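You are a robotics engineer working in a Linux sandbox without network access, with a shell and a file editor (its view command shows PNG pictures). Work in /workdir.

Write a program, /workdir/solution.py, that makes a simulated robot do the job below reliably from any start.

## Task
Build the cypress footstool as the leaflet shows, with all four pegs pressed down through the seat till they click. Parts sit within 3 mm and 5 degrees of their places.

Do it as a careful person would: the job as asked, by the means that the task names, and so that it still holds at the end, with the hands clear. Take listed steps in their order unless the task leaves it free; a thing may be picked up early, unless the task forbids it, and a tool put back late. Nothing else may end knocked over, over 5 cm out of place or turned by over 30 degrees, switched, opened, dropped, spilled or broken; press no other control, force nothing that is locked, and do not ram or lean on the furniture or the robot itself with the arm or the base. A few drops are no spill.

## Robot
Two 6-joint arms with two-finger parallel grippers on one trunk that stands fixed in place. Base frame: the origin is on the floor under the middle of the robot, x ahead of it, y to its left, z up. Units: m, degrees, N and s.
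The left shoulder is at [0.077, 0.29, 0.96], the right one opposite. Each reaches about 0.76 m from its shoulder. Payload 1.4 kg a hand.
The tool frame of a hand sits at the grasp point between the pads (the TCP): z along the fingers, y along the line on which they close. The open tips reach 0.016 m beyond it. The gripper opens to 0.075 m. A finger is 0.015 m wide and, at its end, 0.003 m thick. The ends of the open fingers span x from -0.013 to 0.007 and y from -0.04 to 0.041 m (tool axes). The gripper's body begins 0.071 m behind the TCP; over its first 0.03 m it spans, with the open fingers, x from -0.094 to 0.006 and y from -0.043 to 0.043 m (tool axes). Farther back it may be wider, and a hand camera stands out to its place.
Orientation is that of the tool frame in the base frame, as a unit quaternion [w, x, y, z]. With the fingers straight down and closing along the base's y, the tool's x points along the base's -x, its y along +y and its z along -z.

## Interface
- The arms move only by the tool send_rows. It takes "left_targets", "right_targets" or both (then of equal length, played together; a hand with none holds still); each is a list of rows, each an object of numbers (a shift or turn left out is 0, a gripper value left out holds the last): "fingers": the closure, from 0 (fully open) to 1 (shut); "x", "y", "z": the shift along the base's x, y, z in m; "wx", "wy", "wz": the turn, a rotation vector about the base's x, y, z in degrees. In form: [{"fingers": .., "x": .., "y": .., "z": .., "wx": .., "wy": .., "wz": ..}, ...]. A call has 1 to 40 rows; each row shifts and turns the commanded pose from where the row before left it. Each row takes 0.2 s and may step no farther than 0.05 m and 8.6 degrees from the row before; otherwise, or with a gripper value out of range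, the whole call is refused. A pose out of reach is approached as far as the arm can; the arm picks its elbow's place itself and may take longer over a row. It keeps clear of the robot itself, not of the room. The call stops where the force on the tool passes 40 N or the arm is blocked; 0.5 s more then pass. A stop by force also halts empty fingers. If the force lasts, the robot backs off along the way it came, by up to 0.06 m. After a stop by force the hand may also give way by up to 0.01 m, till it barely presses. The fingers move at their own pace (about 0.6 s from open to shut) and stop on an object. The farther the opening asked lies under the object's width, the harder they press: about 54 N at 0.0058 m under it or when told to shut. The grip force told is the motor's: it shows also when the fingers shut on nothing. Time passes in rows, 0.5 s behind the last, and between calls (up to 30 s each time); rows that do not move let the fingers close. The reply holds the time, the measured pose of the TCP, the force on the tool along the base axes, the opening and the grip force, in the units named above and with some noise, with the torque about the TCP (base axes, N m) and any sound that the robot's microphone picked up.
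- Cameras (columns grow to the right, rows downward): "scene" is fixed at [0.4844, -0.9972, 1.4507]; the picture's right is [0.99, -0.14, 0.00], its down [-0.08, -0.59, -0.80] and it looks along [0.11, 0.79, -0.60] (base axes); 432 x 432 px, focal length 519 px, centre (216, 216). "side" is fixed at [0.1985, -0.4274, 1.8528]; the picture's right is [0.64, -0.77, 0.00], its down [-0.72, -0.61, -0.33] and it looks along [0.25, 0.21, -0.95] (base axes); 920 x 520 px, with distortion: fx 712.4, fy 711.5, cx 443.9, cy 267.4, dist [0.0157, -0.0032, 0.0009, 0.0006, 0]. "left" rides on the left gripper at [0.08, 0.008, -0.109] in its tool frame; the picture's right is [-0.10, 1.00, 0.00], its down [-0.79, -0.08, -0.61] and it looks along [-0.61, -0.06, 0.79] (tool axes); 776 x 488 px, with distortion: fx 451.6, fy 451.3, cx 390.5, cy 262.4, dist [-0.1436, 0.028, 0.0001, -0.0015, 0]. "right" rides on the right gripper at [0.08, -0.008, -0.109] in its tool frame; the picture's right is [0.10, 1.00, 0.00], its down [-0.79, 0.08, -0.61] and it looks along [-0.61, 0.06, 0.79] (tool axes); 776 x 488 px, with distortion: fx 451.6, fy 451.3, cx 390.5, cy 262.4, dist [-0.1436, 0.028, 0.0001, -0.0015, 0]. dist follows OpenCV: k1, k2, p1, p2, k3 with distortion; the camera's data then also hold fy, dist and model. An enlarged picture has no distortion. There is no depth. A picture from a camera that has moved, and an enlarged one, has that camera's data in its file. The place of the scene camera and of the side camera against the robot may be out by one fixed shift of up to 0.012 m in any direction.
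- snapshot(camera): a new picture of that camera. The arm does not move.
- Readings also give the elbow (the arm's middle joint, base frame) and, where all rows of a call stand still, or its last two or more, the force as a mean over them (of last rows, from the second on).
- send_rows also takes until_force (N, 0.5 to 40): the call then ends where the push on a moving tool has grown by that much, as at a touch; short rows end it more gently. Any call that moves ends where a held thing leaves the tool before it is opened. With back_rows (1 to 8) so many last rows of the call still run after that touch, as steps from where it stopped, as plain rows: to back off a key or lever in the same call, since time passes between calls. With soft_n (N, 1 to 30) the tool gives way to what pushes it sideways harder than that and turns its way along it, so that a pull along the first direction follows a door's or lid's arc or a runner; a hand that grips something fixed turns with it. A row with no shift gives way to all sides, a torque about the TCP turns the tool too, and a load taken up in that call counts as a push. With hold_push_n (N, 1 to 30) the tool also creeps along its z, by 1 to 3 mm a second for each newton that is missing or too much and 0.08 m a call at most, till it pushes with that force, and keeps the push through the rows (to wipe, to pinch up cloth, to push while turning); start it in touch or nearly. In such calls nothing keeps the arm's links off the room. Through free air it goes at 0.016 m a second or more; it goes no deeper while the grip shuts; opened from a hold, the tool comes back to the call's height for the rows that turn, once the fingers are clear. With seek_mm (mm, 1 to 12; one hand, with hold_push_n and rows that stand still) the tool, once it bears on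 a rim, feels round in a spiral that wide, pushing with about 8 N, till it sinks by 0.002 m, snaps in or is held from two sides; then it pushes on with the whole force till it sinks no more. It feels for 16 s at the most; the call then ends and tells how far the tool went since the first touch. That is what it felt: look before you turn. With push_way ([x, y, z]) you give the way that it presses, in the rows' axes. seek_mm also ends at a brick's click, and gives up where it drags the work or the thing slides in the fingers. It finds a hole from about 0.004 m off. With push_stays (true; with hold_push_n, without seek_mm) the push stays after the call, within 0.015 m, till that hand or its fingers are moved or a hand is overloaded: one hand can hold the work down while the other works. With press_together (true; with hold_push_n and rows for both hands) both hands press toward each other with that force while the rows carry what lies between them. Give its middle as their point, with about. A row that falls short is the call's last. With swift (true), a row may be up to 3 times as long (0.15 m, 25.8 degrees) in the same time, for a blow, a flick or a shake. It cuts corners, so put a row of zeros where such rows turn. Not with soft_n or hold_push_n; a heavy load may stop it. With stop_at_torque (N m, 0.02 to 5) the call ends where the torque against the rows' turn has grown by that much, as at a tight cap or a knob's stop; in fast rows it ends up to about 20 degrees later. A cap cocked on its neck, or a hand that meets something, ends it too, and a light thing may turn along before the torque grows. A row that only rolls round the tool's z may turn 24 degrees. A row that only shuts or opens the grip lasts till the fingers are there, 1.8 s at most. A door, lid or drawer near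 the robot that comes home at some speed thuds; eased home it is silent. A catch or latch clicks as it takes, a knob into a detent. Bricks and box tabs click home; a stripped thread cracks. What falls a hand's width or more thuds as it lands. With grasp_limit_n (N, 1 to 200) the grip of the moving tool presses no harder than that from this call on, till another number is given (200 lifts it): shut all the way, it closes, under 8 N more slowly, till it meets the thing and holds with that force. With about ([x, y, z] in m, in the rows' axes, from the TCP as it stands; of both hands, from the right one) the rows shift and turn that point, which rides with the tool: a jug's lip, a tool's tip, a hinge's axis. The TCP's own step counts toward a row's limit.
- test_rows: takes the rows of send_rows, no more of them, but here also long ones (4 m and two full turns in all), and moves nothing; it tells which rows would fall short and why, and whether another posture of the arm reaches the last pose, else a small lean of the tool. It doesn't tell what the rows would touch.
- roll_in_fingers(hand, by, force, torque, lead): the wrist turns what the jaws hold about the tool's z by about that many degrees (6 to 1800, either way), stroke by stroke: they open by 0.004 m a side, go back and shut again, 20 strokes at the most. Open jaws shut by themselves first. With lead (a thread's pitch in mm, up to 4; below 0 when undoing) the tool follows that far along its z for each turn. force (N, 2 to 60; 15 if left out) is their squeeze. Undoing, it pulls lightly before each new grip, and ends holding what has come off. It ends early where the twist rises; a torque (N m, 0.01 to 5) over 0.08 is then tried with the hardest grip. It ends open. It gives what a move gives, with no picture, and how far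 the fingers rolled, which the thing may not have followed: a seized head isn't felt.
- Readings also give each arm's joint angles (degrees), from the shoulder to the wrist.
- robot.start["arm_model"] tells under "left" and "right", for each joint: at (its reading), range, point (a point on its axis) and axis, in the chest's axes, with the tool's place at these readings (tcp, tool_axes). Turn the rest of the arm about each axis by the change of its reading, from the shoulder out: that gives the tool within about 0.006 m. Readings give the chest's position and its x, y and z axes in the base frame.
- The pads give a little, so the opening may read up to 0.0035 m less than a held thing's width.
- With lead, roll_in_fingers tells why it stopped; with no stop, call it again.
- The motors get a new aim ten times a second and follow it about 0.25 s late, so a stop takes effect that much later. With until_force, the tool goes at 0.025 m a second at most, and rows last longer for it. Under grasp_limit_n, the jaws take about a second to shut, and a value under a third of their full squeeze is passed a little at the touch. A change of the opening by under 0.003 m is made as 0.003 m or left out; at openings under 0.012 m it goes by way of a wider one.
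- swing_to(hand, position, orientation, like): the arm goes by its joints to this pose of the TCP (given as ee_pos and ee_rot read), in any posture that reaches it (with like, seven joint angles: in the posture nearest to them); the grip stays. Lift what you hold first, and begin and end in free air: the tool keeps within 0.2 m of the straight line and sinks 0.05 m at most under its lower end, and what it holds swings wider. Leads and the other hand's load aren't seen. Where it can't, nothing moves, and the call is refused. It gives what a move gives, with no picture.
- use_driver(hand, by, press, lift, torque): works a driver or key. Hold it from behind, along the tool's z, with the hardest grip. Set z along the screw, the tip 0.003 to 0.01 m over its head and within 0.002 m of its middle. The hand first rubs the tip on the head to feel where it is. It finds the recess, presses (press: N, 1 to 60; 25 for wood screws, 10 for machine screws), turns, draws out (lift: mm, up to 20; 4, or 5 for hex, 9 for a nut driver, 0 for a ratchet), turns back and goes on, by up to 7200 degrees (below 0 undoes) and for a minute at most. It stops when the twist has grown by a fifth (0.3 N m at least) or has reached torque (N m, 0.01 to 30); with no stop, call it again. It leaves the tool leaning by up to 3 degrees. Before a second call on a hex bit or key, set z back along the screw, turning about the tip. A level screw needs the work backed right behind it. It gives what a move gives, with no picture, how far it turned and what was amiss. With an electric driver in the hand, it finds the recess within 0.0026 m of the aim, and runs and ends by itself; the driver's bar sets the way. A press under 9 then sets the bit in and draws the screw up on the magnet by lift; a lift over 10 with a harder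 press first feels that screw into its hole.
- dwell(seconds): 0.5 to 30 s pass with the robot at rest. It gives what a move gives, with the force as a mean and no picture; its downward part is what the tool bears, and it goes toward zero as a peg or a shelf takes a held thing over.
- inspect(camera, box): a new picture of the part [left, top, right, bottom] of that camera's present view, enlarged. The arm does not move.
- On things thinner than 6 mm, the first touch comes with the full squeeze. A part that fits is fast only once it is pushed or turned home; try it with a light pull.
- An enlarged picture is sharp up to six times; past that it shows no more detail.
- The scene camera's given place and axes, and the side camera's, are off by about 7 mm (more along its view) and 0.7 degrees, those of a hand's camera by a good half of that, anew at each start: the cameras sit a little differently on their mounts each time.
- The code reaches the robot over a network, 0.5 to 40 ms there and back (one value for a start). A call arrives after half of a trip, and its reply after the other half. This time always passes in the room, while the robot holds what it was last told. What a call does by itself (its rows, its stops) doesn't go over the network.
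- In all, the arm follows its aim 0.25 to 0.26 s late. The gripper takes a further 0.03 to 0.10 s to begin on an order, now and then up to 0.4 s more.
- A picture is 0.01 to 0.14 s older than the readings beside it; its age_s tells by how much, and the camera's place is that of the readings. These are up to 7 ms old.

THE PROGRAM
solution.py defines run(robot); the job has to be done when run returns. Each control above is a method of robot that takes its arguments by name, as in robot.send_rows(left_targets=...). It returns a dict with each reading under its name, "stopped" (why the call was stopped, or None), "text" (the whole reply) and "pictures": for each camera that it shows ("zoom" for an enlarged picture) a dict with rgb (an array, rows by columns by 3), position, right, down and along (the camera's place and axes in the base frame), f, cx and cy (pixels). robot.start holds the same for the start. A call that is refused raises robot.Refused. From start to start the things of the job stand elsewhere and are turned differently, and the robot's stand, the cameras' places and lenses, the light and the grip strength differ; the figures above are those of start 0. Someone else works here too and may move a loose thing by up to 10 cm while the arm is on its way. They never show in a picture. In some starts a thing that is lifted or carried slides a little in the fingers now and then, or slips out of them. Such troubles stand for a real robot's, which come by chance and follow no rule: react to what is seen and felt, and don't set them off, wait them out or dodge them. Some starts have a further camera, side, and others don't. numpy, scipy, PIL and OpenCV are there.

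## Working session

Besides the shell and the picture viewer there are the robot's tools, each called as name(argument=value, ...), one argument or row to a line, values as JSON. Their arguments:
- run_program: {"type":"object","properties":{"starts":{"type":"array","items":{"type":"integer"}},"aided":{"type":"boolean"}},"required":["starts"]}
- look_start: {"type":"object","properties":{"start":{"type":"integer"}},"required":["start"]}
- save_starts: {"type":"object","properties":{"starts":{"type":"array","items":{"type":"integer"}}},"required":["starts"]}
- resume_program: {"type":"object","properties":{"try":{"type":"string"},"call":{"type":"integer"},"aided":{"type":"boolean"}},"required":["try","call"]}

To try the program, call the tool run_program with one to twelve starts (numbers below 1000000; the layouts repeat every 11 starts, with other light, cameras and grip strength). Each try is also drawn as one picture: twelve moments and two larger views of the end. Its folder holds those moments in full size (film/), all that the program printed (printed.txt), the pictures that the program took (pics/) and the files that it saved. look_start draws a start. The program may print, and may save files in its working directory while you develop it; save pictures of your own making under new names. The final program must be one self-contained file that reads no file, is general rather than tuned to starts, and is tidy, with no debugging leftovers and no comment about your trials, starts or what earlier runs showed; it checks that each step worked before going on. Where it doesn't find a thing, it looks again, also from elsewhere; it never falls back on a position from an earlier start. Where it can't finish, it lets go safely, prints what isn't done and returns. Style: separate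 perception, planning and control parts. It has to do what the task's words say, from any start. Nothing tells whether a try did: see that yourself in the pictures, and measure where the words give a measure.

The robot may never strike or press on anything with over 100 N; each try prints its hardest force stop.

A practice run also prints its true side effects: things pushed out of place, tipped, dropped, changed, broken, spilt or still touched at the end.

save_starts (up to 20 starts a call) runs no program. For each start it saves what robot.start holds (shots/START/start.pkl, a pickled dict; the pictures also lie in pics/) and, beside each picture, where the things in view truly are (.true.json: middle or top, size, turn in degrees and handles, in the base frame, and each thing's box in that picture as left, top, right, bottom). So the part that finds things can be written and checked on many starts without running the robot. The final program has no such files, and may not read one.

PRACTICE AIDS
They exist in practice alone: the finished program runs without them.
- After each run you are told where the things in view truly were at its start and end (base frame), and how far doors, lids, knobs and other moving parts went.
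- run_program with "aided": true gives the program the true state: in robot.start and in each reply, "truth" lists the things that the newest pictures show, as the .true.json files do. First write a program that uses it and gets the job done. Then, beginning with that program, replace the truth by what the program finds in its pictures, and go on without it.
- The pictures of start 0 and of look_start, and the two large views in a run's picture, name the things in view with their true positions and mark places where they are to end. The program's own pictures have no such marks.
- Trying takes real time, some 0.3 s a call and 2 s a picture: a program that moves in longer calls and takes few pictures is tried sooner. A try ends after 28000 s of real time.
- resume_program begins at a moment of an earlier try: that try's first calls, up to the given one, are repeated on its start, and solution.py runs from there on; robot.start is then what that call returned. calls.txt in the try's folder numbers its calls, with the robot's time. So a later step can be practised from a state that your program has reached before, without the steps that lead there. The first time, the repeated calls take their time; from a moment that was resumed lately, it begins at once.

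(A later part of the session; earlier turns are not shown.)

run_program(
  starts=[79,80,139,140,141,142,144,145,146,148,149,150],
)

```text
start 79: the program ran to its end; ended at 566 s after 400 calls; force stops 0; side effects: none; picture: runs/034_start79/film.png
truly, at the start (base frame, m): footstool leg middle [0.593, 0.04, 0.806], turned -109.0 degrees; footstool leg middle [0.504, -0.146, 0.806], turned -62.0 degrees; footstool rail middle [0.586, -0.267, 0.762], turned -155.0 degrees; footstool seat middle [0.556, 0.342, 0.751], turned -45.0 degrees; cherry peg middle [0.538, 0.145, 0.746], turned 24.0 degrees; cherry peg middle [0.394, -0.002, 0.746], turned -38.0 degrees; cherry peg middle [0.453, -0.008, 0.746], turned -53.0 degrees; cherry peg middle [0.396, -0.159, 0.746], turned -46.0 degrees
truly, at the end (base frame, m): footstool leg middle [0.496, 0.072, 0.806], turned -106.0 degrees; footstool leg middle [0.45, -0.091, 0.806], turned -105.0 degrees; footstool rail middle [0.473, -0.01, 0.845], turned -106.0 degrees; footstool seat middle [0.473, -0.01, 0.879], turned -105.0 degrees; cherry peg middle [0.541, 0.059, 0.871], turned 90.0 degrees; cherry peg middle [0.495, -0.104, 0.871], turned -131.0 degrees; cherry peg middle [0.452, 0.084, 0.871], turned 148.0 degrees; cherry peg middle [0.406, -0.079, 0.871], turned 149.0 degrees
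The stool is built, and all four pegs have clicked home.

start 80: the program ran to its end; ended at 553 s after 422 calls; force stops 0; side effects: none; picture: runs/034_start80/film.png
truly, at the start (base frame, m): footstool leg middle [0.561, -0.024, 0.806], turned -87.0 degrees; footstool leg middle [0.398, -0.34, 0.806], turned -77.0 degrees; footstool rail middle [0.583, -0.178, 0.762], turned -25.0 degrees; footstool seat middle [0.493, 0.227, 0.751], turned 109.0 degrees; cherry peg middle [0.464, 0.042, 0.746], turned -87.0 degrees; cherry peg middle [0.387, 0.012, 0.746], turned -161.0 degrees; cherry peg middle [0.36, -0.099, 0.746], turned -13.0 degrees; cherry peg middle [0.327, 0.204, 0.746], turned -13.0 degrees
truly, at the end (base frame, m): footstool leg middle [0.447, -0.43, 0.806], turned -90.0 degrees; footstool leg middle [0.447, -0.261, 0.806], turned -90.0 degrees; footstool rail middle [0.447, -0.345, 0.845], turned -90.0 degrees; footstool seat middle [0.447, -0.346, 0.879], turned 90.0 degrees; cherry peg middle [0.493, -0.431, 0.871], turned -126.0 degrees; cherry peg middle [0.401, -0.43, 0.871], turned -153.0 degrees; cherry peg middle [0.493, -0.261, 0.871], turned 135.0 degrees; cherry peg middle [0.401, -0.26, 0.871], turned 161.0 degrees
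The stool is built, and all four pegs have clicked home.

start 139: the program ran to its end; ended at 873 s after 620 calls; force stops 0; side effects: none; picture: runs/034_start139/film.png
truly, at the start (base frame, m): footstool leg middle [0.54, 0.049, 0.806], turned -119.0 degrees; footstool leg middle [0.469, -0.248, 0.806], turned -91.0 degrees; footstool rail middle [0.505, -0.387, 0.762], turned -17.0 degrees; footstool seat middle [0.613, 0.226, 0.751], turned -178.0 degrees; cherry peg middle [0.315, 0.247, 0.746], turned -144.0 degrees; cherry peg middle [0.386, 0.105, 0.746], turned -38.0 degrees; cherry peg middle [0.509, -0.079, 0.746], turned 160.0 degrees; cherry peg middle [0.393, -0.02, 0.746], turned 146.0 degrees
truly, at the end (base frame, m): footstool leg middle [0.448, -0.272, 0.806], turned -75.0 degrees; footstool leg middle [0.404, -0.109, 0.806], turned -75.0 degrees; footstool rail middle [0.426, -0.19, 0.845], turned 105.0 degrees; footstool seat middle [0.425, -0.191, 0.879], turned 105.0 degrees; cherry peg middle [0.448, -0.097, 0.871], turned 122.0 degrees; cherry peg middle [0.403, -0.284, 0.871], turned -109.0 degrees; cherry peg middle [0.492, -0.26, 0.871], turned -118.0 degrees; cherry peg middle [0.359, -0.121, 0.871], turned 60.0 degrees
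Looking again: the rail slipped out of the fingers.
Looking again: the rail does not go in.
Looking again: the rail is not where it was expected.
Looking again: the rail slipped out of the fingers.
Looking again: the rail slipped out of the fingers.
Looking again: the peg slipped out of the fingers.
The stool is built, and all four pegs have clicked home.

start 140: the program ran to its end; ended at 522 s after 370 calls; force stops 0; side effects: none; picture: runs/034_start140/film.png
truly, at the start (base frame, m): footstool leg middle [0.522, 0.123, 0.806], turned -91.0 degrees; footstool leg middle [0.496, -0.175, 0.806], turned -105.0 degrees; footstool rail middle [0.574, 0.019, 0.762], turned -168.0 degrees; footstool seat middle [0.663, 0.288, 0.751], turned -157.0 degrees; cherry peg middle [0.476, 0.226, 0.746], turned -14.0 degrees; cherry peg middle [0.318, 0.235, 0.746], turned -35.0 degrees; cherry peg middle [0.401, 0.047, 0.746], turned -136.0 degrees; cherry peg middle [0.35, 0.159, 0.746], turned -145.0 degrees
truly, at the end (base frame, m): footstool leg middle [0.427, -0.069, 0.806], turned -90.0 degrees; footstool leg middle [0.428, -0.239, 0.806], turned -90.0 degrees; footstool rail middle [0.428, -0.154, 0.845], turned -90.0 degrees; footstool seat middle [0.427, -0.154, 0.879], turned 90.0 degrees; cherry peg middle [0.473, -0.069, 0.871], turned 81.0 degrees; cherry peg middle [0.474, -0.239, 0.871], turned -102.0 degrees; cherry peg middle [0.381, -0.069, 0.871], turned -165.0 degrees; cherry peg middle [0.382, -0.239, 0.871], turned 134.0 degrees
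The stool is built, and all four pegs have clicked home.

start 141: the program ran to its end; ended at 492 s after 233 calls; force stops 0; side effects: none; picture: runs/034_start141/film.png
truly, at the start (base frame, m): footstool leg middle [0.536, 0.069, 0.806], turned -85.0 degrees; footstool leg middle [0.39, -0.169, 0.806], turned -70.0 degrees; footstool rail middle [0.562, -0.226, 0.762], turned -68.0 degrees; footstool seat middle [0.662, 0.283, 0.751], turned -37.0 degrees; cherry peg middle [0.323, 0.106, 0.746], turned -146.0 degrees; cherry peg middle [0.425, 0.284, 0.746], turned -6.0 degrees; cherry peg middle [0.404, 0.034, 0.746], turned -62.0 degrees; cherry peg middle [0.392, -0.056, 0.746], turned -132.0 degrees
truly, at the end (base frame, m): footstool leg middle [0.41, 0.029, 0.759], turned -76.0 degrees; footstool leg middle [0.487, -0.341, 0.751], turned 113.0 degrees; footstool rail middle [0.455, -0.239, 0.762], turned -154.0 degrees; footstool seat middle [0.662, 0.283, 0.751], turned -37.0 degrees; cherry peg middle [0.323, 0.106, 0.746], turned -169.0 degrees; cherry peg middle [0.425, 0.284, 0.746], turned -6.0 degrees; cherry peg middle [0.505, 0.181, 0.746], turned -50.0 degrees
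Looking again: the rail slipped out of the fingers.
Looking again: the leg is not where it was expected.
Looking again: the right arm cannot reach its aim.
Looking again: there is no place to build that the arms can serve.
Looking again: there is no place to build that the arms can serve.
Looking again: there is no place to build that the arms can serve.
Giving up: there is no place to build that the arms can serve.
Not done: the first leg, the second leg, the rail, the seat, 4 of the 4 pegs.

start 142: the program ran to its end; ended at 501 s after 367 calls; force stops 0; side effects: none; picture: runs/034_start142/film.png
truly, at the start (base frame, m): footstool leg middle [0.521, 0.057, 0.806], turned -98.0 degrees; footstool leg middle [0.422, -0.211, 0.806], turned -88.0 degrees; footstool rail middle [0.588, -0.306, 0.762], turned 120.0 degrees; footstool seat middle [0.606, 0.213, 0.751], turned 170.0 degrees; cherry peg middle [0.388, 0.178, 0.746], turned 103.0 degrees; cherry peg middle [0.403, 0.287, 0.746], turned -136.0 degrees; cherry peg middle [0.312, 0.377, 0.746], turned 170.0 degrees; cherry peg middle [0.406, 0.007, 0.746], turned 15.0 degrees
truly, at the end (base frame, m): footstool leg middle [0.389, -0.115, 0.806], turned -75.0 degrees; footstool leg middle [0.432, -0.279, 0.806], turned -75.0 degrees; footstool rail middle [0.41, -0.197, 0.845], turned -75.0 degrees; footstool seat middle [0.41, -0.197, 0.879], turned 105.0 degrees; cherry peg middle [0.387, -0.291, 0.871], turned -100.0 degrees; cherry peg middle [0.344, -0.126, 0.871], turned 169.0 degrees; cherry peg middle [0.433, -0.103, 0.871], turned 145.0 degrees; cherry peg middle [0.476, -0.268, 0.871], turned -90.0 degrees
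The stool is built, and all four pegs have clicked home.

start 144: the program ran to its end; ended at 491 s after 353 calls; force stops 0; side effects: none; picture: runs/034_start144/film.png
truly, at the start (base frame, m): footstool leg middle [0.555, 0.005, 0.806], turned -65.0 degrees; footstool leg middle [0.406, -0.234, 0.806], turned -65.0 degrees; footstool rail middle [0.429, -0.13, 0.762], turned -15.0 degrees; footstool seat middle [0.592, 0.203, 0.751], turned -142.0 degrees; cherry peg middle [0.315, 0.118, 0.746], turned -3.0 degrees; cherry peg middle [0.403, -0.021, 0.746], turned -53.0 degrees; cherry peg middle [0.343, -0.011, 0.746], turned 114.0 degrees; cherry peg middle [0.411, 0.032, 0.746], turned 50.0 degrees
truly, at the end (base frame, m): footstool leg middle [0.54, -0.272, 0.806], turned -15.0 degrees; footstool leg middle [0.376, -0.229, 0.806], turned -15.0 degrees; footstool rail middle [0.458, -0.25, 0.845], turned -15.0 degrees; footstool seat middle [0.457, -0.251, 0.879], turned -15.0 degrees; cherry peg middle [0.528, -0.317, 0.871], turned -129.0 degrees; cherry peg middle [0.552, -0.228, 0.871], turned 115.0 degrees; cherry peg middle [0.387, -0.184, 0.871], turned 178.0 degrees; cherry peg middle [0.363, -0.273, 0.871], turned -108.0 degrees
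The stool is built, and all four pegs have clicked home.

start 145: the program ran to its end; ended at 629 s after 440 calls; force stops 0; side effects: none; picture: runs/034_start145/film.png
truly, at the start (base frame, m): footstool leg middle [0.593, 0.04, 0.806], turned -109.0 degrees; footstool leg middle [0.503, -0.146, 0.806], turned -62.0 degrees; footstool rail middle [0.586, -0.267, 0.762], turned -155.0 degrees; footstool seat middle [0.557, 0.342, 0.751], turned -45.0 degrees; cherry peg middle [0.538, 0.144, 0.746], turned 24.0 degrees; cherry peg middle [0.394, -0.002, 0.746], turned -38.0 degrees; cherry peg middle [0.453, -0.008, 0.746], turned -53.0 degrees; cherry peg middle [0.396, -0.159, 0.746], turned -46.0 degrees
truly, at the end (base frame, m): footstool leg middle [0.499, 0.069, 0.806], turned -90.0 degrees; footstool leg middle [0.499, -0.101, 0.806], turned -90.0 degrees; footstool rail middle [0.499, -0.016, 0.845], turned -90.0 degrees; footstool seat middle [0.499, -0.016, 0.879], turned -90.0 degrees; cherry peg middle [0.545, 0.069, 0.871], turned 100.0 degrees; cherry peg middle [0.545, -0.101, 0.871], turned -109.0 degrees; cherry peg middle [0.453, 0.069, 0.871], turned 177.0 degrees; cherry peg middle [0.453, -0.101, 0.871], turned -88.0 degrees
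Looking again: the right arm cannot reach its aim.
The stool is built, and all four pegs have clicked home.

start 146: the program ran to its end; ended at 536 s after 388 calls; force stops 0; side effects: none; picture: runs/034_start146/film.png
truly, at the start (base frame, m): footstool leg middle [0.561, -0.024, 0.806], turned -87.0 degrees; footstool leg middle [0.398, -0.339, 0.806], turned -77.0 degrees; footstool rail middle [0.583, -0.178, 0.762], turned -25.0 degrees; footstool seat middle [0.493, 0.227, 0.751], turned 109.0 degrees; cherry peg middle [0.464, 0.042, 0.746], turned -87.0 degrees; cherry peg middle [0.387, 0.012, 0.746], turned -161.0 degrees; cherry peg middle [0.36, -0.098, 0.746], turned -13.0 degrees; cherry peg middle [0.327, 0.204, 0.746], turned -13.0 degrees
truly, at the end (base frame, m): footstool leg middle [0.476, -0.438, 0.806], turned -90.0 degrees; footstool leg middle [0.474, -0.268, 0.806], turned -90.0 degrees; footstool rail middle [0.475, -0.353, 0.845], turned -89.0 degrees; footstool seat middle [0.476, -0.353, 0.879], turned 91.0 degrees; cherry peg middle [0.43, -0.438, 0.871], turned -134.0 degrees; cherry peg middle [0.522, -0.437, 0.871], turned -136.0 degrees; cherry peg middle [0.52, -0.268, 0.871], turned 135.0 degrees; cherry peg middle [0.428, -0.268, 0.871], turned 135.0 degrees
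The stool is built, and all four pegs have clicked home.

start 148: the program ran to its end; ended at 835 s after 566 calls; force stops 0; side effects: none; picture: runs/034_start148/film.png
truly, at the start (base frame, m): footstool leg middle [0.559, 0.034, 0.806], turned -87.0 degrees; footstool leg middle [0.402, -0.251, 0.806], turned -67.0 degrees; footstool rail middle [0.606, -0.114, 0.762], turned 143.0 degrees; footstool seat middle [0.564, 0.271, 0.751], turned 81.0 degrees; cherry peg middle [0.471, 0.086, 0.746], turned -57.0 degrees; cherry peg middle [0.357, 0.032, 0.746], turned 174.0 degrees; cherry peg middle [0.382, 0.084, 0.746], turned -62.0 degrees; cherry peg middle [0.413, 0.304, 0.746], turned 171.0 degrees
truly, at the end (base frame, m): footstool leg middle [0.487, -0.266, 0.806], turned -60.0 degrees; footstool leg middle [0.401, -0.119, 0.806], turned -60.0 degrees; footstool rail middle [0.444, -0.192, 0.845], turned 120.0 degrees; footstool seat middle [0.444, -0.193, 0.879], turned -60.0 degrees; cherry peg middle [0.361, -0.142, 0.871], turned -58.0 degrees; cherry peg middle [0.527, -0.243, 0.871], turned -61.0 degrees; cherry peg middle [0.447, -0.289, 0.871], turned -106.0 degrees; cherry peg middle [0.441, -0.096, 0.871], turned -119.0 degrees
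Looking again: the seat is not where it was expected.
Looking again: the seat slipped out of the fingers.
Looking again: the peg slipped out of the fingers.
Looking again: the peg slipped out of the fingers.
Looking again: the peg slipped out of the fingers.
Looking again: the peg slipped out of the fingers.
Looking again: the peg slipped out of the fingers.
The stool is built, and all four pegs have clicked home.

start 149: the program ran to its end; ended at 550 s after 392 calls; force stops 0; side effects: none; picture: runs/034_start149/film.png
truly, at the start (base frame, m): footstool leg middle [0.576, 0.153, 0.806], turned -79.0 degrees; footstool leg middle [0.576, -0.06, 0.806], turned -80.0 degrees; footstool rail middle [0.491, -0.221, 0.762], turned -167.0 degrees; footstool seat middle [0.619, 0.396, 0.751], turned 137.0 degrees; cherry peg middle [0.437, 0.272, 0.746], turned 163.0 degrees; cherry peg middle [0.356, 0.081, 0.746], turned 122.0 degrees; cherry peg middle [0.435, 0.494, 0.746], turned 144.0 degrees; cherry peg middle [0.421, 0.375, 0.746], turned -106.0 degrees
truly, at the end (base frame, m): footstool leg middle [0.46, 0.083, 0.806], turned -90.0 degrees; footstool leg middle [0.462, -0.087, 0.806], turned -90.0 degrees; footstool rail middle [0.461, -0.002, 0.845], turned -89.0 degrees; footstool seat middle [0.461, -0.002, 0.879], turned 91.0 degrees; cherry peg middle [0.416, -0.087, 0.871], turned -148.0 degrees; cherry peg middle [0.506, 0.083, 0.871], turned 46.0 degrees; cherry peg middle [0.414, 0.083, 0.871], turned -147.0 degrees; cherry peg middle [0.508, -0.087, 0.871], turned -105.0 degrees
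The stool is built, and all four pegs have clicked home.

start 150: the program ran to its end; ended at 724 s after 493 calls; force stops 0; side effects: none; picture: runs/034_start150/film.png
truly, at the start (base frame, m): footstool leg middle [0.54, 0.049, 0.806], turned -119.0 degrees; footstool leg middle [0.469, -0.248, 0.806], turned -91.0 degrees; footstool rail middle [0.505, -0.387, 0.762], turned -17.0 degrees; footstool seat middle [0.613, 0.226, 0.751], turned -178.0 degrees; cherry peg middle [0.315, 0.247, 0.746], turned -144.0 degrees; cherry peg middle [0.386, 0.105, 0.746], turned -38.0 degrees; cherry peg middle [0.509, -0.079, 0.746], turned 160.0 degrees; cherry peg middle [0.393, -0.02, 0.746], turned 146.0 degrees
truly, at the end (base frame, m): footstool leg middle [0.404, -0.111, 0.806], turned -90.0 degrees; footstool leg middle [0.403, -0.282, 0.806], turned -90.0 degrees; footstool rail middle [0.404, -0.197, 0.845], turned 90.0 degrees; footstool seat middle [0.403, -0.197, 0.879], turned 90.0 degrees; cherry peg middle [0.357, -0.282, 0.871], turned -108.0 degrees; cherry peg middle [0.45, -0.112, 0.871], turned 1.0 degrees; cherry peg middle [0.449, -0.282, 0.871], turned -105.0 degrees; cherry peg middle [0.358, -0.111, 0.871], turned 76.0 degrees
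Looking again: the leg is not where it was expected.
Looking again: the peg slipped out of the fingers.
Looking again: the peg slipped out of the fingers.
The stool is built, and all four pegs have clicked home.
```

View /workdir/runs/034_start141/film.png

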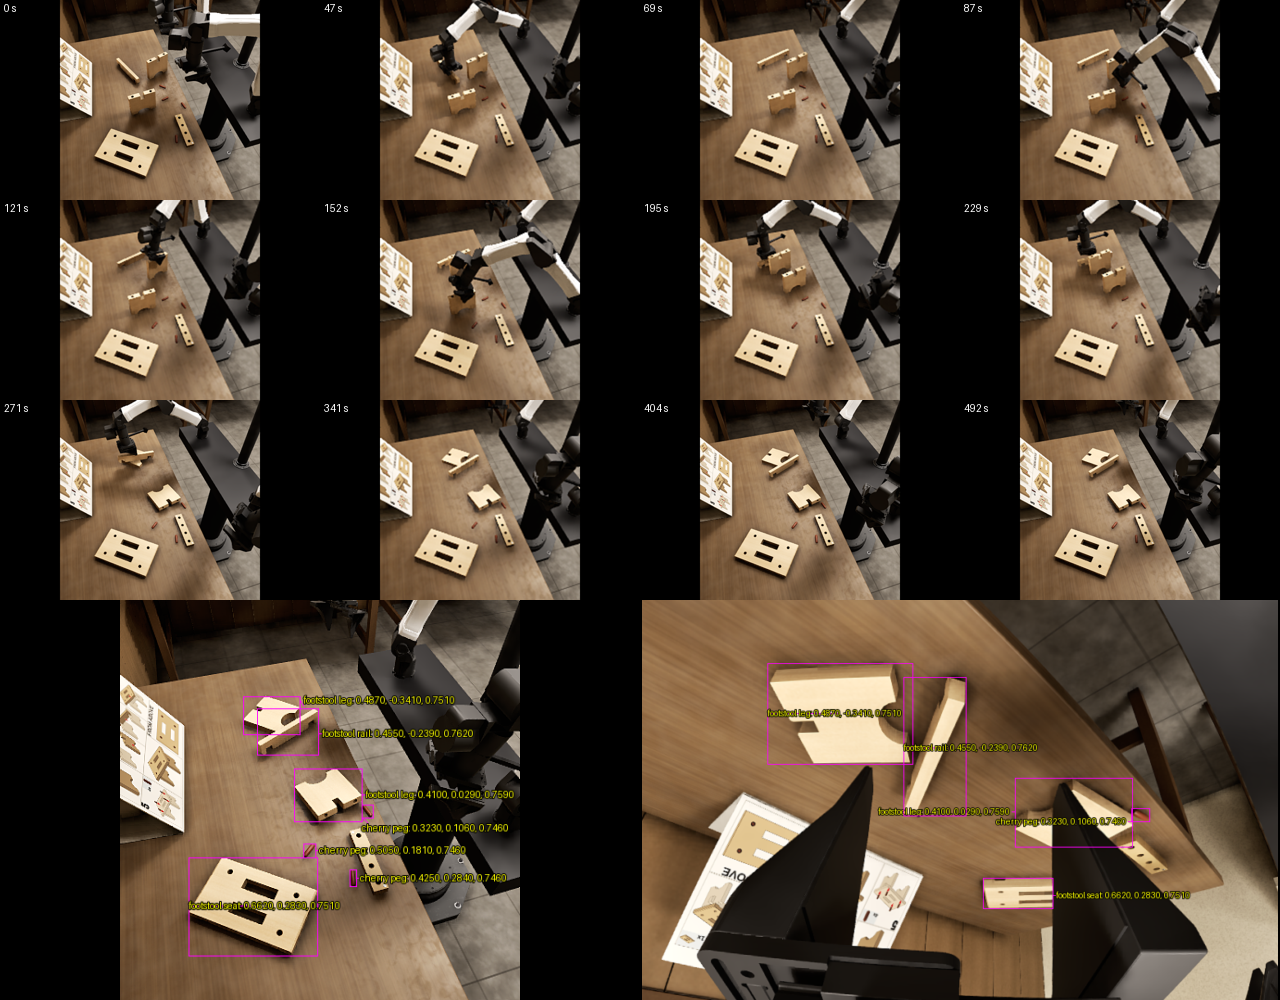

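```bash
cd /workdir/runs/034_start141; ls . film | head -40; ls pics | wc -l; cat printed.txt; cut -c1-220 calls.txt | sed -n 95,240p
```

```text
.:
calls.txt
film
film.png
pics
printed.txt
solution.py

film:
00_0s.png
01_47s.png
02_69s.png
03_87s.png
04_121s.png
05_152s.png
06_195s.png
07_229s.png
08_271s.png
09_341s.png
10_404s.png
11_492s.png
182
Looking again: the rail slipped out of the fingers.
Looking again: the leg is not where it was expected.
Looking again: the right arm cannot reach its aim.
Looking again: there is no place to build that the arms can serve.
Looking again: there is no place to build that the arms can serve.
Looking again: there is no place to build that the arms can serve.
Giving up: there is no place to build that the arms can serve.
Not done: the first leg, the second leg, the rail, the seat, 4 of the 4 pegs.
95 158.4 s send_rows
96 161.9 s send_rows
97 161.9 s snapshot
98 162.1 s inspect
99 162.2 s inspect
100 164.6 s send_rows
101 165.3 s send_rows
102 165.3 s snapshot
103 165.5 s inspect
104 165.5 s inspect
105 167.2 s send_rows
106 167.9 s send_rows
107 168.6 s send_rows
108 169.3 s send_rows
109 170.0 s send_rows
110 170.7 s send_rows
111 171.4 s send_rows
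112 172.1 s send_rows
113 172.9 s send_rows
114 173.6 s send_rows
115 174.3 s send_rows
116 175.0 s send_rows
117 175.9 s send_rows
118 177.6 s send_rows
119 177.6 s snapshot
120 177.8 s inspect
121 177.8 s inspect
122 183.5 s send_rows
123 183.5 s snapshot
124 183.6 s snapshot
125 187.2 s send_rows
126 187.2 s snapshot
127 187.3 s inspect
128 188.8 s send_rows
129 191.0 s send_rows
130 191.0 s snapshot
131 192.0 s send_rows
132 195.4 s send_rows
133 196.6 s send_rows
134 197.6 s send_rows
135 200.1 s send_rows
136 201.9 s send_rows
137 203.7 s send_rows
138 206.2 s send_rows
139 206.2 s snapshot
140 206.3 s snapshot
141 206.3 s snapshot
142 206.4 s snapshot
143 212.8 s send_rows
144 216.1 s send_rows
145 216.1 s snapshot
146 216.2 s inspect
147 217.6 s send_rows
148 218.3 s send_rows
149 220.5 s send_rows
150 221.2 s send_rows
151 221.9 s send_rows
152 221.9 s snapshot
153 222.9 s send_rows
154 223.6 s send_rows
155 226.5 s send_rows
156 227.7 s send_rows
157 229.5 s send_rows
158 235.8 s send_rows
159 235.8 s snapshot
160 236.0 s inspect
161 236.0 s inspect
162 242.5 s send_rows
163 242.5 s snapshot
164 242.6 s snapshot
165 242.6 s snapshot
166 242.7 s snapshot
167 269.9 s send_rows
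168 269.9 s snapshot
169 270.0 s inspect
170 270.6 s snapshot
171 270.7 s snapshot
172 270.7 s snapshot
173 270.8 s snapshot
174 291.1 s send_rows
175 291.1 s snapshot
176 291.2 s inspect
177 293.2 s send_rows
178 293.9 s send_rows
179 294.6 s send_rows
180 295.3 s send_rows
181 297.6 s send_rows
182 298.5 s send_rows
183 300.6 s send_rows
184 300.6 s snapshot
185 304.9 s send_rows
186 308.2 s send_rows
187 308.3 s snapshot
188 340.8 s send_rows
189 342.3 s send_rows
190 342.3 s snapshot
191 342.4 s snapshot
192 342.5 s snapshot
193 342.6 s snapshot
194 351.7 s send_rows
195 353.5 s send_rows
196 353.5 s snapshot
197 355.9 s send_rows
198 358.7 s send_rows
199 358.7 s snapshot
200 363.1 s send_rows
201 366.2 s send_rows
202 366.2 s snapshot
203 368.0 s send_rows
204 369.9 s send_rows
205 369.9 s snapshot
206 401.0 s send_rows
207 402.6 s send_rows
208 404.4 s send_rows
209 404.4 s snapshot
210 404.5 s snapshot
211 404.5 s snapshot
212 404.6 s snapshot
213 424.2 s send_rows
214 427.4 s send_rows
215 427.4 s snapshot
216 432.8 s send_rows
217 436.1 s send_rows
218 436.1 s snapshot
219 439.8 s send_rows
220 443.3 s send_rows
221 443.3 s snapshot
222 445.1 s send_rows
223 447.0 s send_rows
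224 447.0 s snapshot
225 450.6 s send_rows
226 453.1 s send_rows
227 453.1 s snapshot
228 455.5 s send_rows
229 457.2 s send_rows
230 457.2 s snapshot
231 488.3 s send_rows
232 490.1 s send_rows
233 491.6 s send_rows
```

```bash
cd /workdir/runs/034_start141; ls pics | grep png | tr '\n' ' '; cat /workdir/src/j_job.py
```

```text
000_left.png 000_right.png 000_scene.png 000_side.png 003_side.png 004_scene.png 005_left.png 006_right.png 010_right.png 011_zoom.png 016_right.png 026_right.png 027_zoom.png 035_right.png 038_side.png 039_right.png 042_left.png 044_left.png 049_left.png 060_left.png 061_zoom.png 068_left.png 071_side.png 072_left.png 074_right.png 075_zoom.png 080_right.png 090_right.png 091_zoom.png 097_right.png 100_side.png 101_right.png 103_left.png 104_zoom.png 109_left.png 116_left.png 117_zoom.png 118_zoom.png 121_left.png 122_zoom.png 123_zoom.png 139_left.png 140_zoom.png 141_zoom.png 144_side.png 145_left.png 147_right.png 148_zoom.png 151_right.png 162_side.png 163_scene.png 164_left.png 165_right.png 168_right.png 169_zoom.png 176_right.png 184_right.png 185_zoom.png 186_zoom.png 189_side.png 190_scene.png 191_left.png 192_right.png 195_right.png 196_zoom.png 197_side.png 198_scene.png 199_left.png 200_right.png 203_right.png 204_zoom.png 212_right.png 216_left.png 220_side.png 221_scene.png 222_left.png 223_right.png 226_left.png 229_left.png 233_right.png 236_right.png 241_side.png 242_scene.png 243_left.png 244_right.png 248_left.png 251_left.png 254_right.png 257_right.png 261_left.png 264_left.png # ======================================================================================
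# The job.
# ======================================================================================

MOST_STEPS, MOST_TROUBLES = 70, 16
TABLE_POINTS = np.array([(x, y, TABLE) for x in (0.35, 0.5, 0.65) for y in (-0.4, -0.2, 0, 0.2, 0.4)])


class Stuck(Exception):
    """The job cannot be finished."""


class Job:
    def __init__(self, robot):
        self.robot = robot
        self.arms = [Arm(hand, robot.start) for hand in SIDES]
        self.eyes = Eyes(robot, self.arms)
        self.hands = Hands(robot, self.arms, self.eyes)
        self.planner = self.progress = None
        self.working = None  # the arm that is making a move
        self.unsettled = True  # whether the table must be surveyed before the next step
        self.last_places = []  # where things were last known to be that have gone missing
        self.troubles = self.dead_ends = self.searches = 0

    def run(self):
        for _ in range(MOST_STEPS):
            try:
                if not self.step():
                    return
                self.dead_ends = 0
            except (Mishap, NoPlan, np.linalg.LinAlgError) as trouble:
                self.note(trouble)

    def note(self, trouble):
        print(f"Looking again: {trouble}.")
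        self.unsettled = True
        self.troubles += 1
        if isinstance(trouble, Dropped) or isinstance(trouble, Astray) and trouble.body in self.lying_pegs():
            self.forget(trouble.body)
        if isinstance(trouble, NoPlan):
            self.dead_ends += 1
            for peg in self.lying_pegs() if self.dead_ends == 2 else []:
                self.forget(peg)
            if self.progress and self.progress.stool is None and len(self.progress.built) < 3:
                self.progress = None
        elif self.working is not None and not isinstance(trouble, Dropped):
            self.working.failures.append(self.working.joints)
        if self.troubles > MOST_TROUBLES or self.dead_ends > 2:
            raise Stuck(str(trouble))

    def lying_pegs(self):
        return [peg for peg in self.eyes.all(PEG) if peg.floor is not None and all(peg is not arm.load for arm in self.arms)]

    def forget(self, body):
        self.last_places.append(body.middle)
        self.eyes.bodies.remove(body)

    def step(self):
        """Makes the next move; False if none is left."""
        surveyed, self.working = self.unsettled, None
        if self.unsettled:
            self.recover()
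        self.review()
        progress = self.progress
        if len(progress.pressed) == len(HOLE_PLACES):
            return False
        number, peg = next(iter(progress.filling(self.eyes.all(PEG)).items()), (None, None))
        if peg and not progress.is_barred(number, peg):
            self.press(number, peg)
            return True
        progress.balked = None
        move = self.planner.jiggle(self.layout(), progress.stool) if peg else self.next_move()
        self.hands.make_way(move.arm, move.tools())
        if not surveyed:
            self.glance(self.hands.other(move.arm))
        self.working = move.arm
        {Move: self.transfer, Drag: self.hands.drag, Shove: self.hands.shove}[type(move)](move)
        return True

    def transfer(self, move):
        progress, arm, body = self.progress, move.arm, move.body
        self.hands.take(arm, body, move.grip)
        built = [progress.stool] if progress.stool else list(progress.built)
        if move.place is None or not built:
            self.hands.put_down(arm, move.goal)
        else:
            in_stool = inverse(progress.site) @ move.goal
            progress.attempts[body] = progress.attempts.get(body, 0) + 1
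            self.hands.fit_in(arm, lambda: progress.frame(body.shape) @ in_stool, built)

    def layout(self):
        return {body: body.pose for body in self.eyes.solids()}

    def review(self):
        """Works out how far the stool has come, choosing its place first if it has none."""
        eyes = self.eyes
        if self.progress is None or self.progress.is_void(eyes.bodies):
            parts = eyes.all(LEG), *eyes.all(RAIL), *eyes.all(SEAT), eyes.all(PEG)
            self.progress = Progress(*self.planner.choose_site(self.layout(), parts))
        progress = self.progress
        if STOOL not in eyes.kit:
            progress.review(eyes.bodies)
            if len(progress.built) < 4:
                return
            for body in progress.built:
                eyes.retire(body)
            eyes.kit[STOOL] = 1
            eyes.add(Body(STOOL, levelled(STOOL, body.pose @ inverse(SEAT_PLACE))), SURVEYED)
        progress.stool, = eyes.all(STOOL)
        progress.site = progress.frame(PEG)

    def next_move(self):
        progress = self.progress
        steps = progress.steps(self.eyes.bodies)
        if not steps:
            raise NoPlan("a peg is missing")
        for peg in self.eyes.all(PEG):
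            if on_end(peg.pose):
                peg.pose = self.planner.handiest_turn(self.layout(), peg)
        try:
            return next(self.planner.plan(self.layout(), progress.site, steps))
        except NoPlan:
            if len(progress.pressed) < 2:
                raise
            places = [inverse(progress.stool.pose) @ progress.site @ place for place in steps[0].places]
            return self.planner.uncover(self.layout(), progress.stool, [Step(step.body, places) for step in steps])

    def press(self, number, peg):
        progress = self.progress
        move = self.planner.plan_press(self.layout(), peg, progress.holes()[number])
        self.hands.make_way(move.arm, [pose(move.rotation, peg.middle)])
        self.working = move.arm
        if not self.hands.press(move, lambda: progress.holes()[number], progress.stool):
            progress.balked = number
            raise Mishap("a peg did not click")
        progress.pressed.add(number)
        self.eyes.retire(peg)

    def trusted(self):
        """The boards that the one on top of them vouches for."""
        built = list(self.progress.built) if self.progress else []
        return built[:2] if len(built) > 2 and built[2] in self.eyes.bodies else []

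    def glance(self, idle_arm):
        """Checks that nothing has been moved since the last step."""
        views = [self.eyes.view(camera) for camera in (self.eyes.fixed[0], self.eyes.on_hand[idle_arm])]
        for body in self.eyes.misplaced(views, self.trusted()):
            raise Astray(body, "is not where it was")

    def recover(self):
        """Clears the hands away, finds where everything is, and puts back what a hand still holds."""
        for arm in self.arms:
            self.hands.withdraw(arm)
        self.survey()
        for arm in self.arms:
            if arm.load is not None:
                self.hands.put_down(arm, self.planner.way_back(self.layout(), arm))
        if set(self.eyes.missing()) - {BLOCK}:
            self.search()
        for shape in set(self.eyes.missing()) - {BLOCK, PEG}:
            raise NoPlan(f"the {NAMES[shape]} is not to be seen")
        self.planner = Planner(self.arms, self.eyes.table)
        self.unsettled = False

    def survey(self):
        eyes = self.eyes
        for arm in self.arms:
            if arm.load is None:
                self.rest(arm)
        views = [eyes.view(camera) for camera in eyes.fixed]
        for camera in eyes.on_hand.values():
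            picture = eyes.picture(camera)
            if eyes.table is None:
                camera.calibrate([picture, self.robot.start["pictures"][camera.name]])
            views.append(eyes.view(camera, picture))
        known = list(eyes.bodies)
        for body in known:
            eyes.unsure(body, SURVEYED)
        eyes.take_stock(views, self.trusted() + [arm.load for arm in self.arms])
        self.last_places += [body.middle for body in known if body not in eyes.bodies]

    def search(self):
        """Takes a hand's camera over the table, and down beside the stool, till nothing is missing."""
        eyes = self.eyes
        self.searches += 1
        targets = [(np.r_[place[:2], TABLE], False) for place in self.last_places[::-1][:2]]
        if self.searches <= 3:
            targets += [(point, False) for point in TABLE_POINTS if point[0] != 0.5]
            targets += [(stool.pose[:3, 3], True) for stool in eyes.all(STOOL)]
        for target, low in targets:
            for arm in sorted(self.arms, key=lambda arm: -SIDES[arm.hand] * target[1]):
                self.hands.park(self.hands.other(arm), target, [target], [target])
                joints = choose_viewpoint(arm, target, self.hands.obstacles(arm), low)
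                if joints is not None:
                    self.hands.travel(arm, joints)
                    eyes.take_stock([eyes.view(eyes.on_hand[arm])], eyes.bodies[:])
                    if not set(eyes.missing()) - {BLOCK}:
                        return
                    if not low:
                        break

    def leave(self):
        """Lets go of whatever is held, and takes the hands away."""
        for arm in self.arms:
            for action in (self.hands.set_free, self.hands.withdraw, self.rest):
                try:
                    action(arm)
                except Mishap as trouble:
                    print(f"While clearing away: {trouble}.")

    def rest(self, arm):
        self.hands.park(arm, np.array([0.47, SIDES[arm.hand] * 0.2, TABLE]), TABLE_POINTS + 0.02 * Z)

    def report(self):
        progress = self.progress
        boards = 0 if progress is None else 4 if progress.stool else len(progress.built)
        pegs = len(progress.pressed) if progress else 0
        undone = ["the first leg", "the second leg", "the rail", "the seat"][boards:] + [f"{4 - pegs} of the 4 pegs"] * (pegs < 4)
        print("Not done: " + ", ".join(undone) + "." if undone else "The stool is built, and all four pegs have clicked home.")
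```

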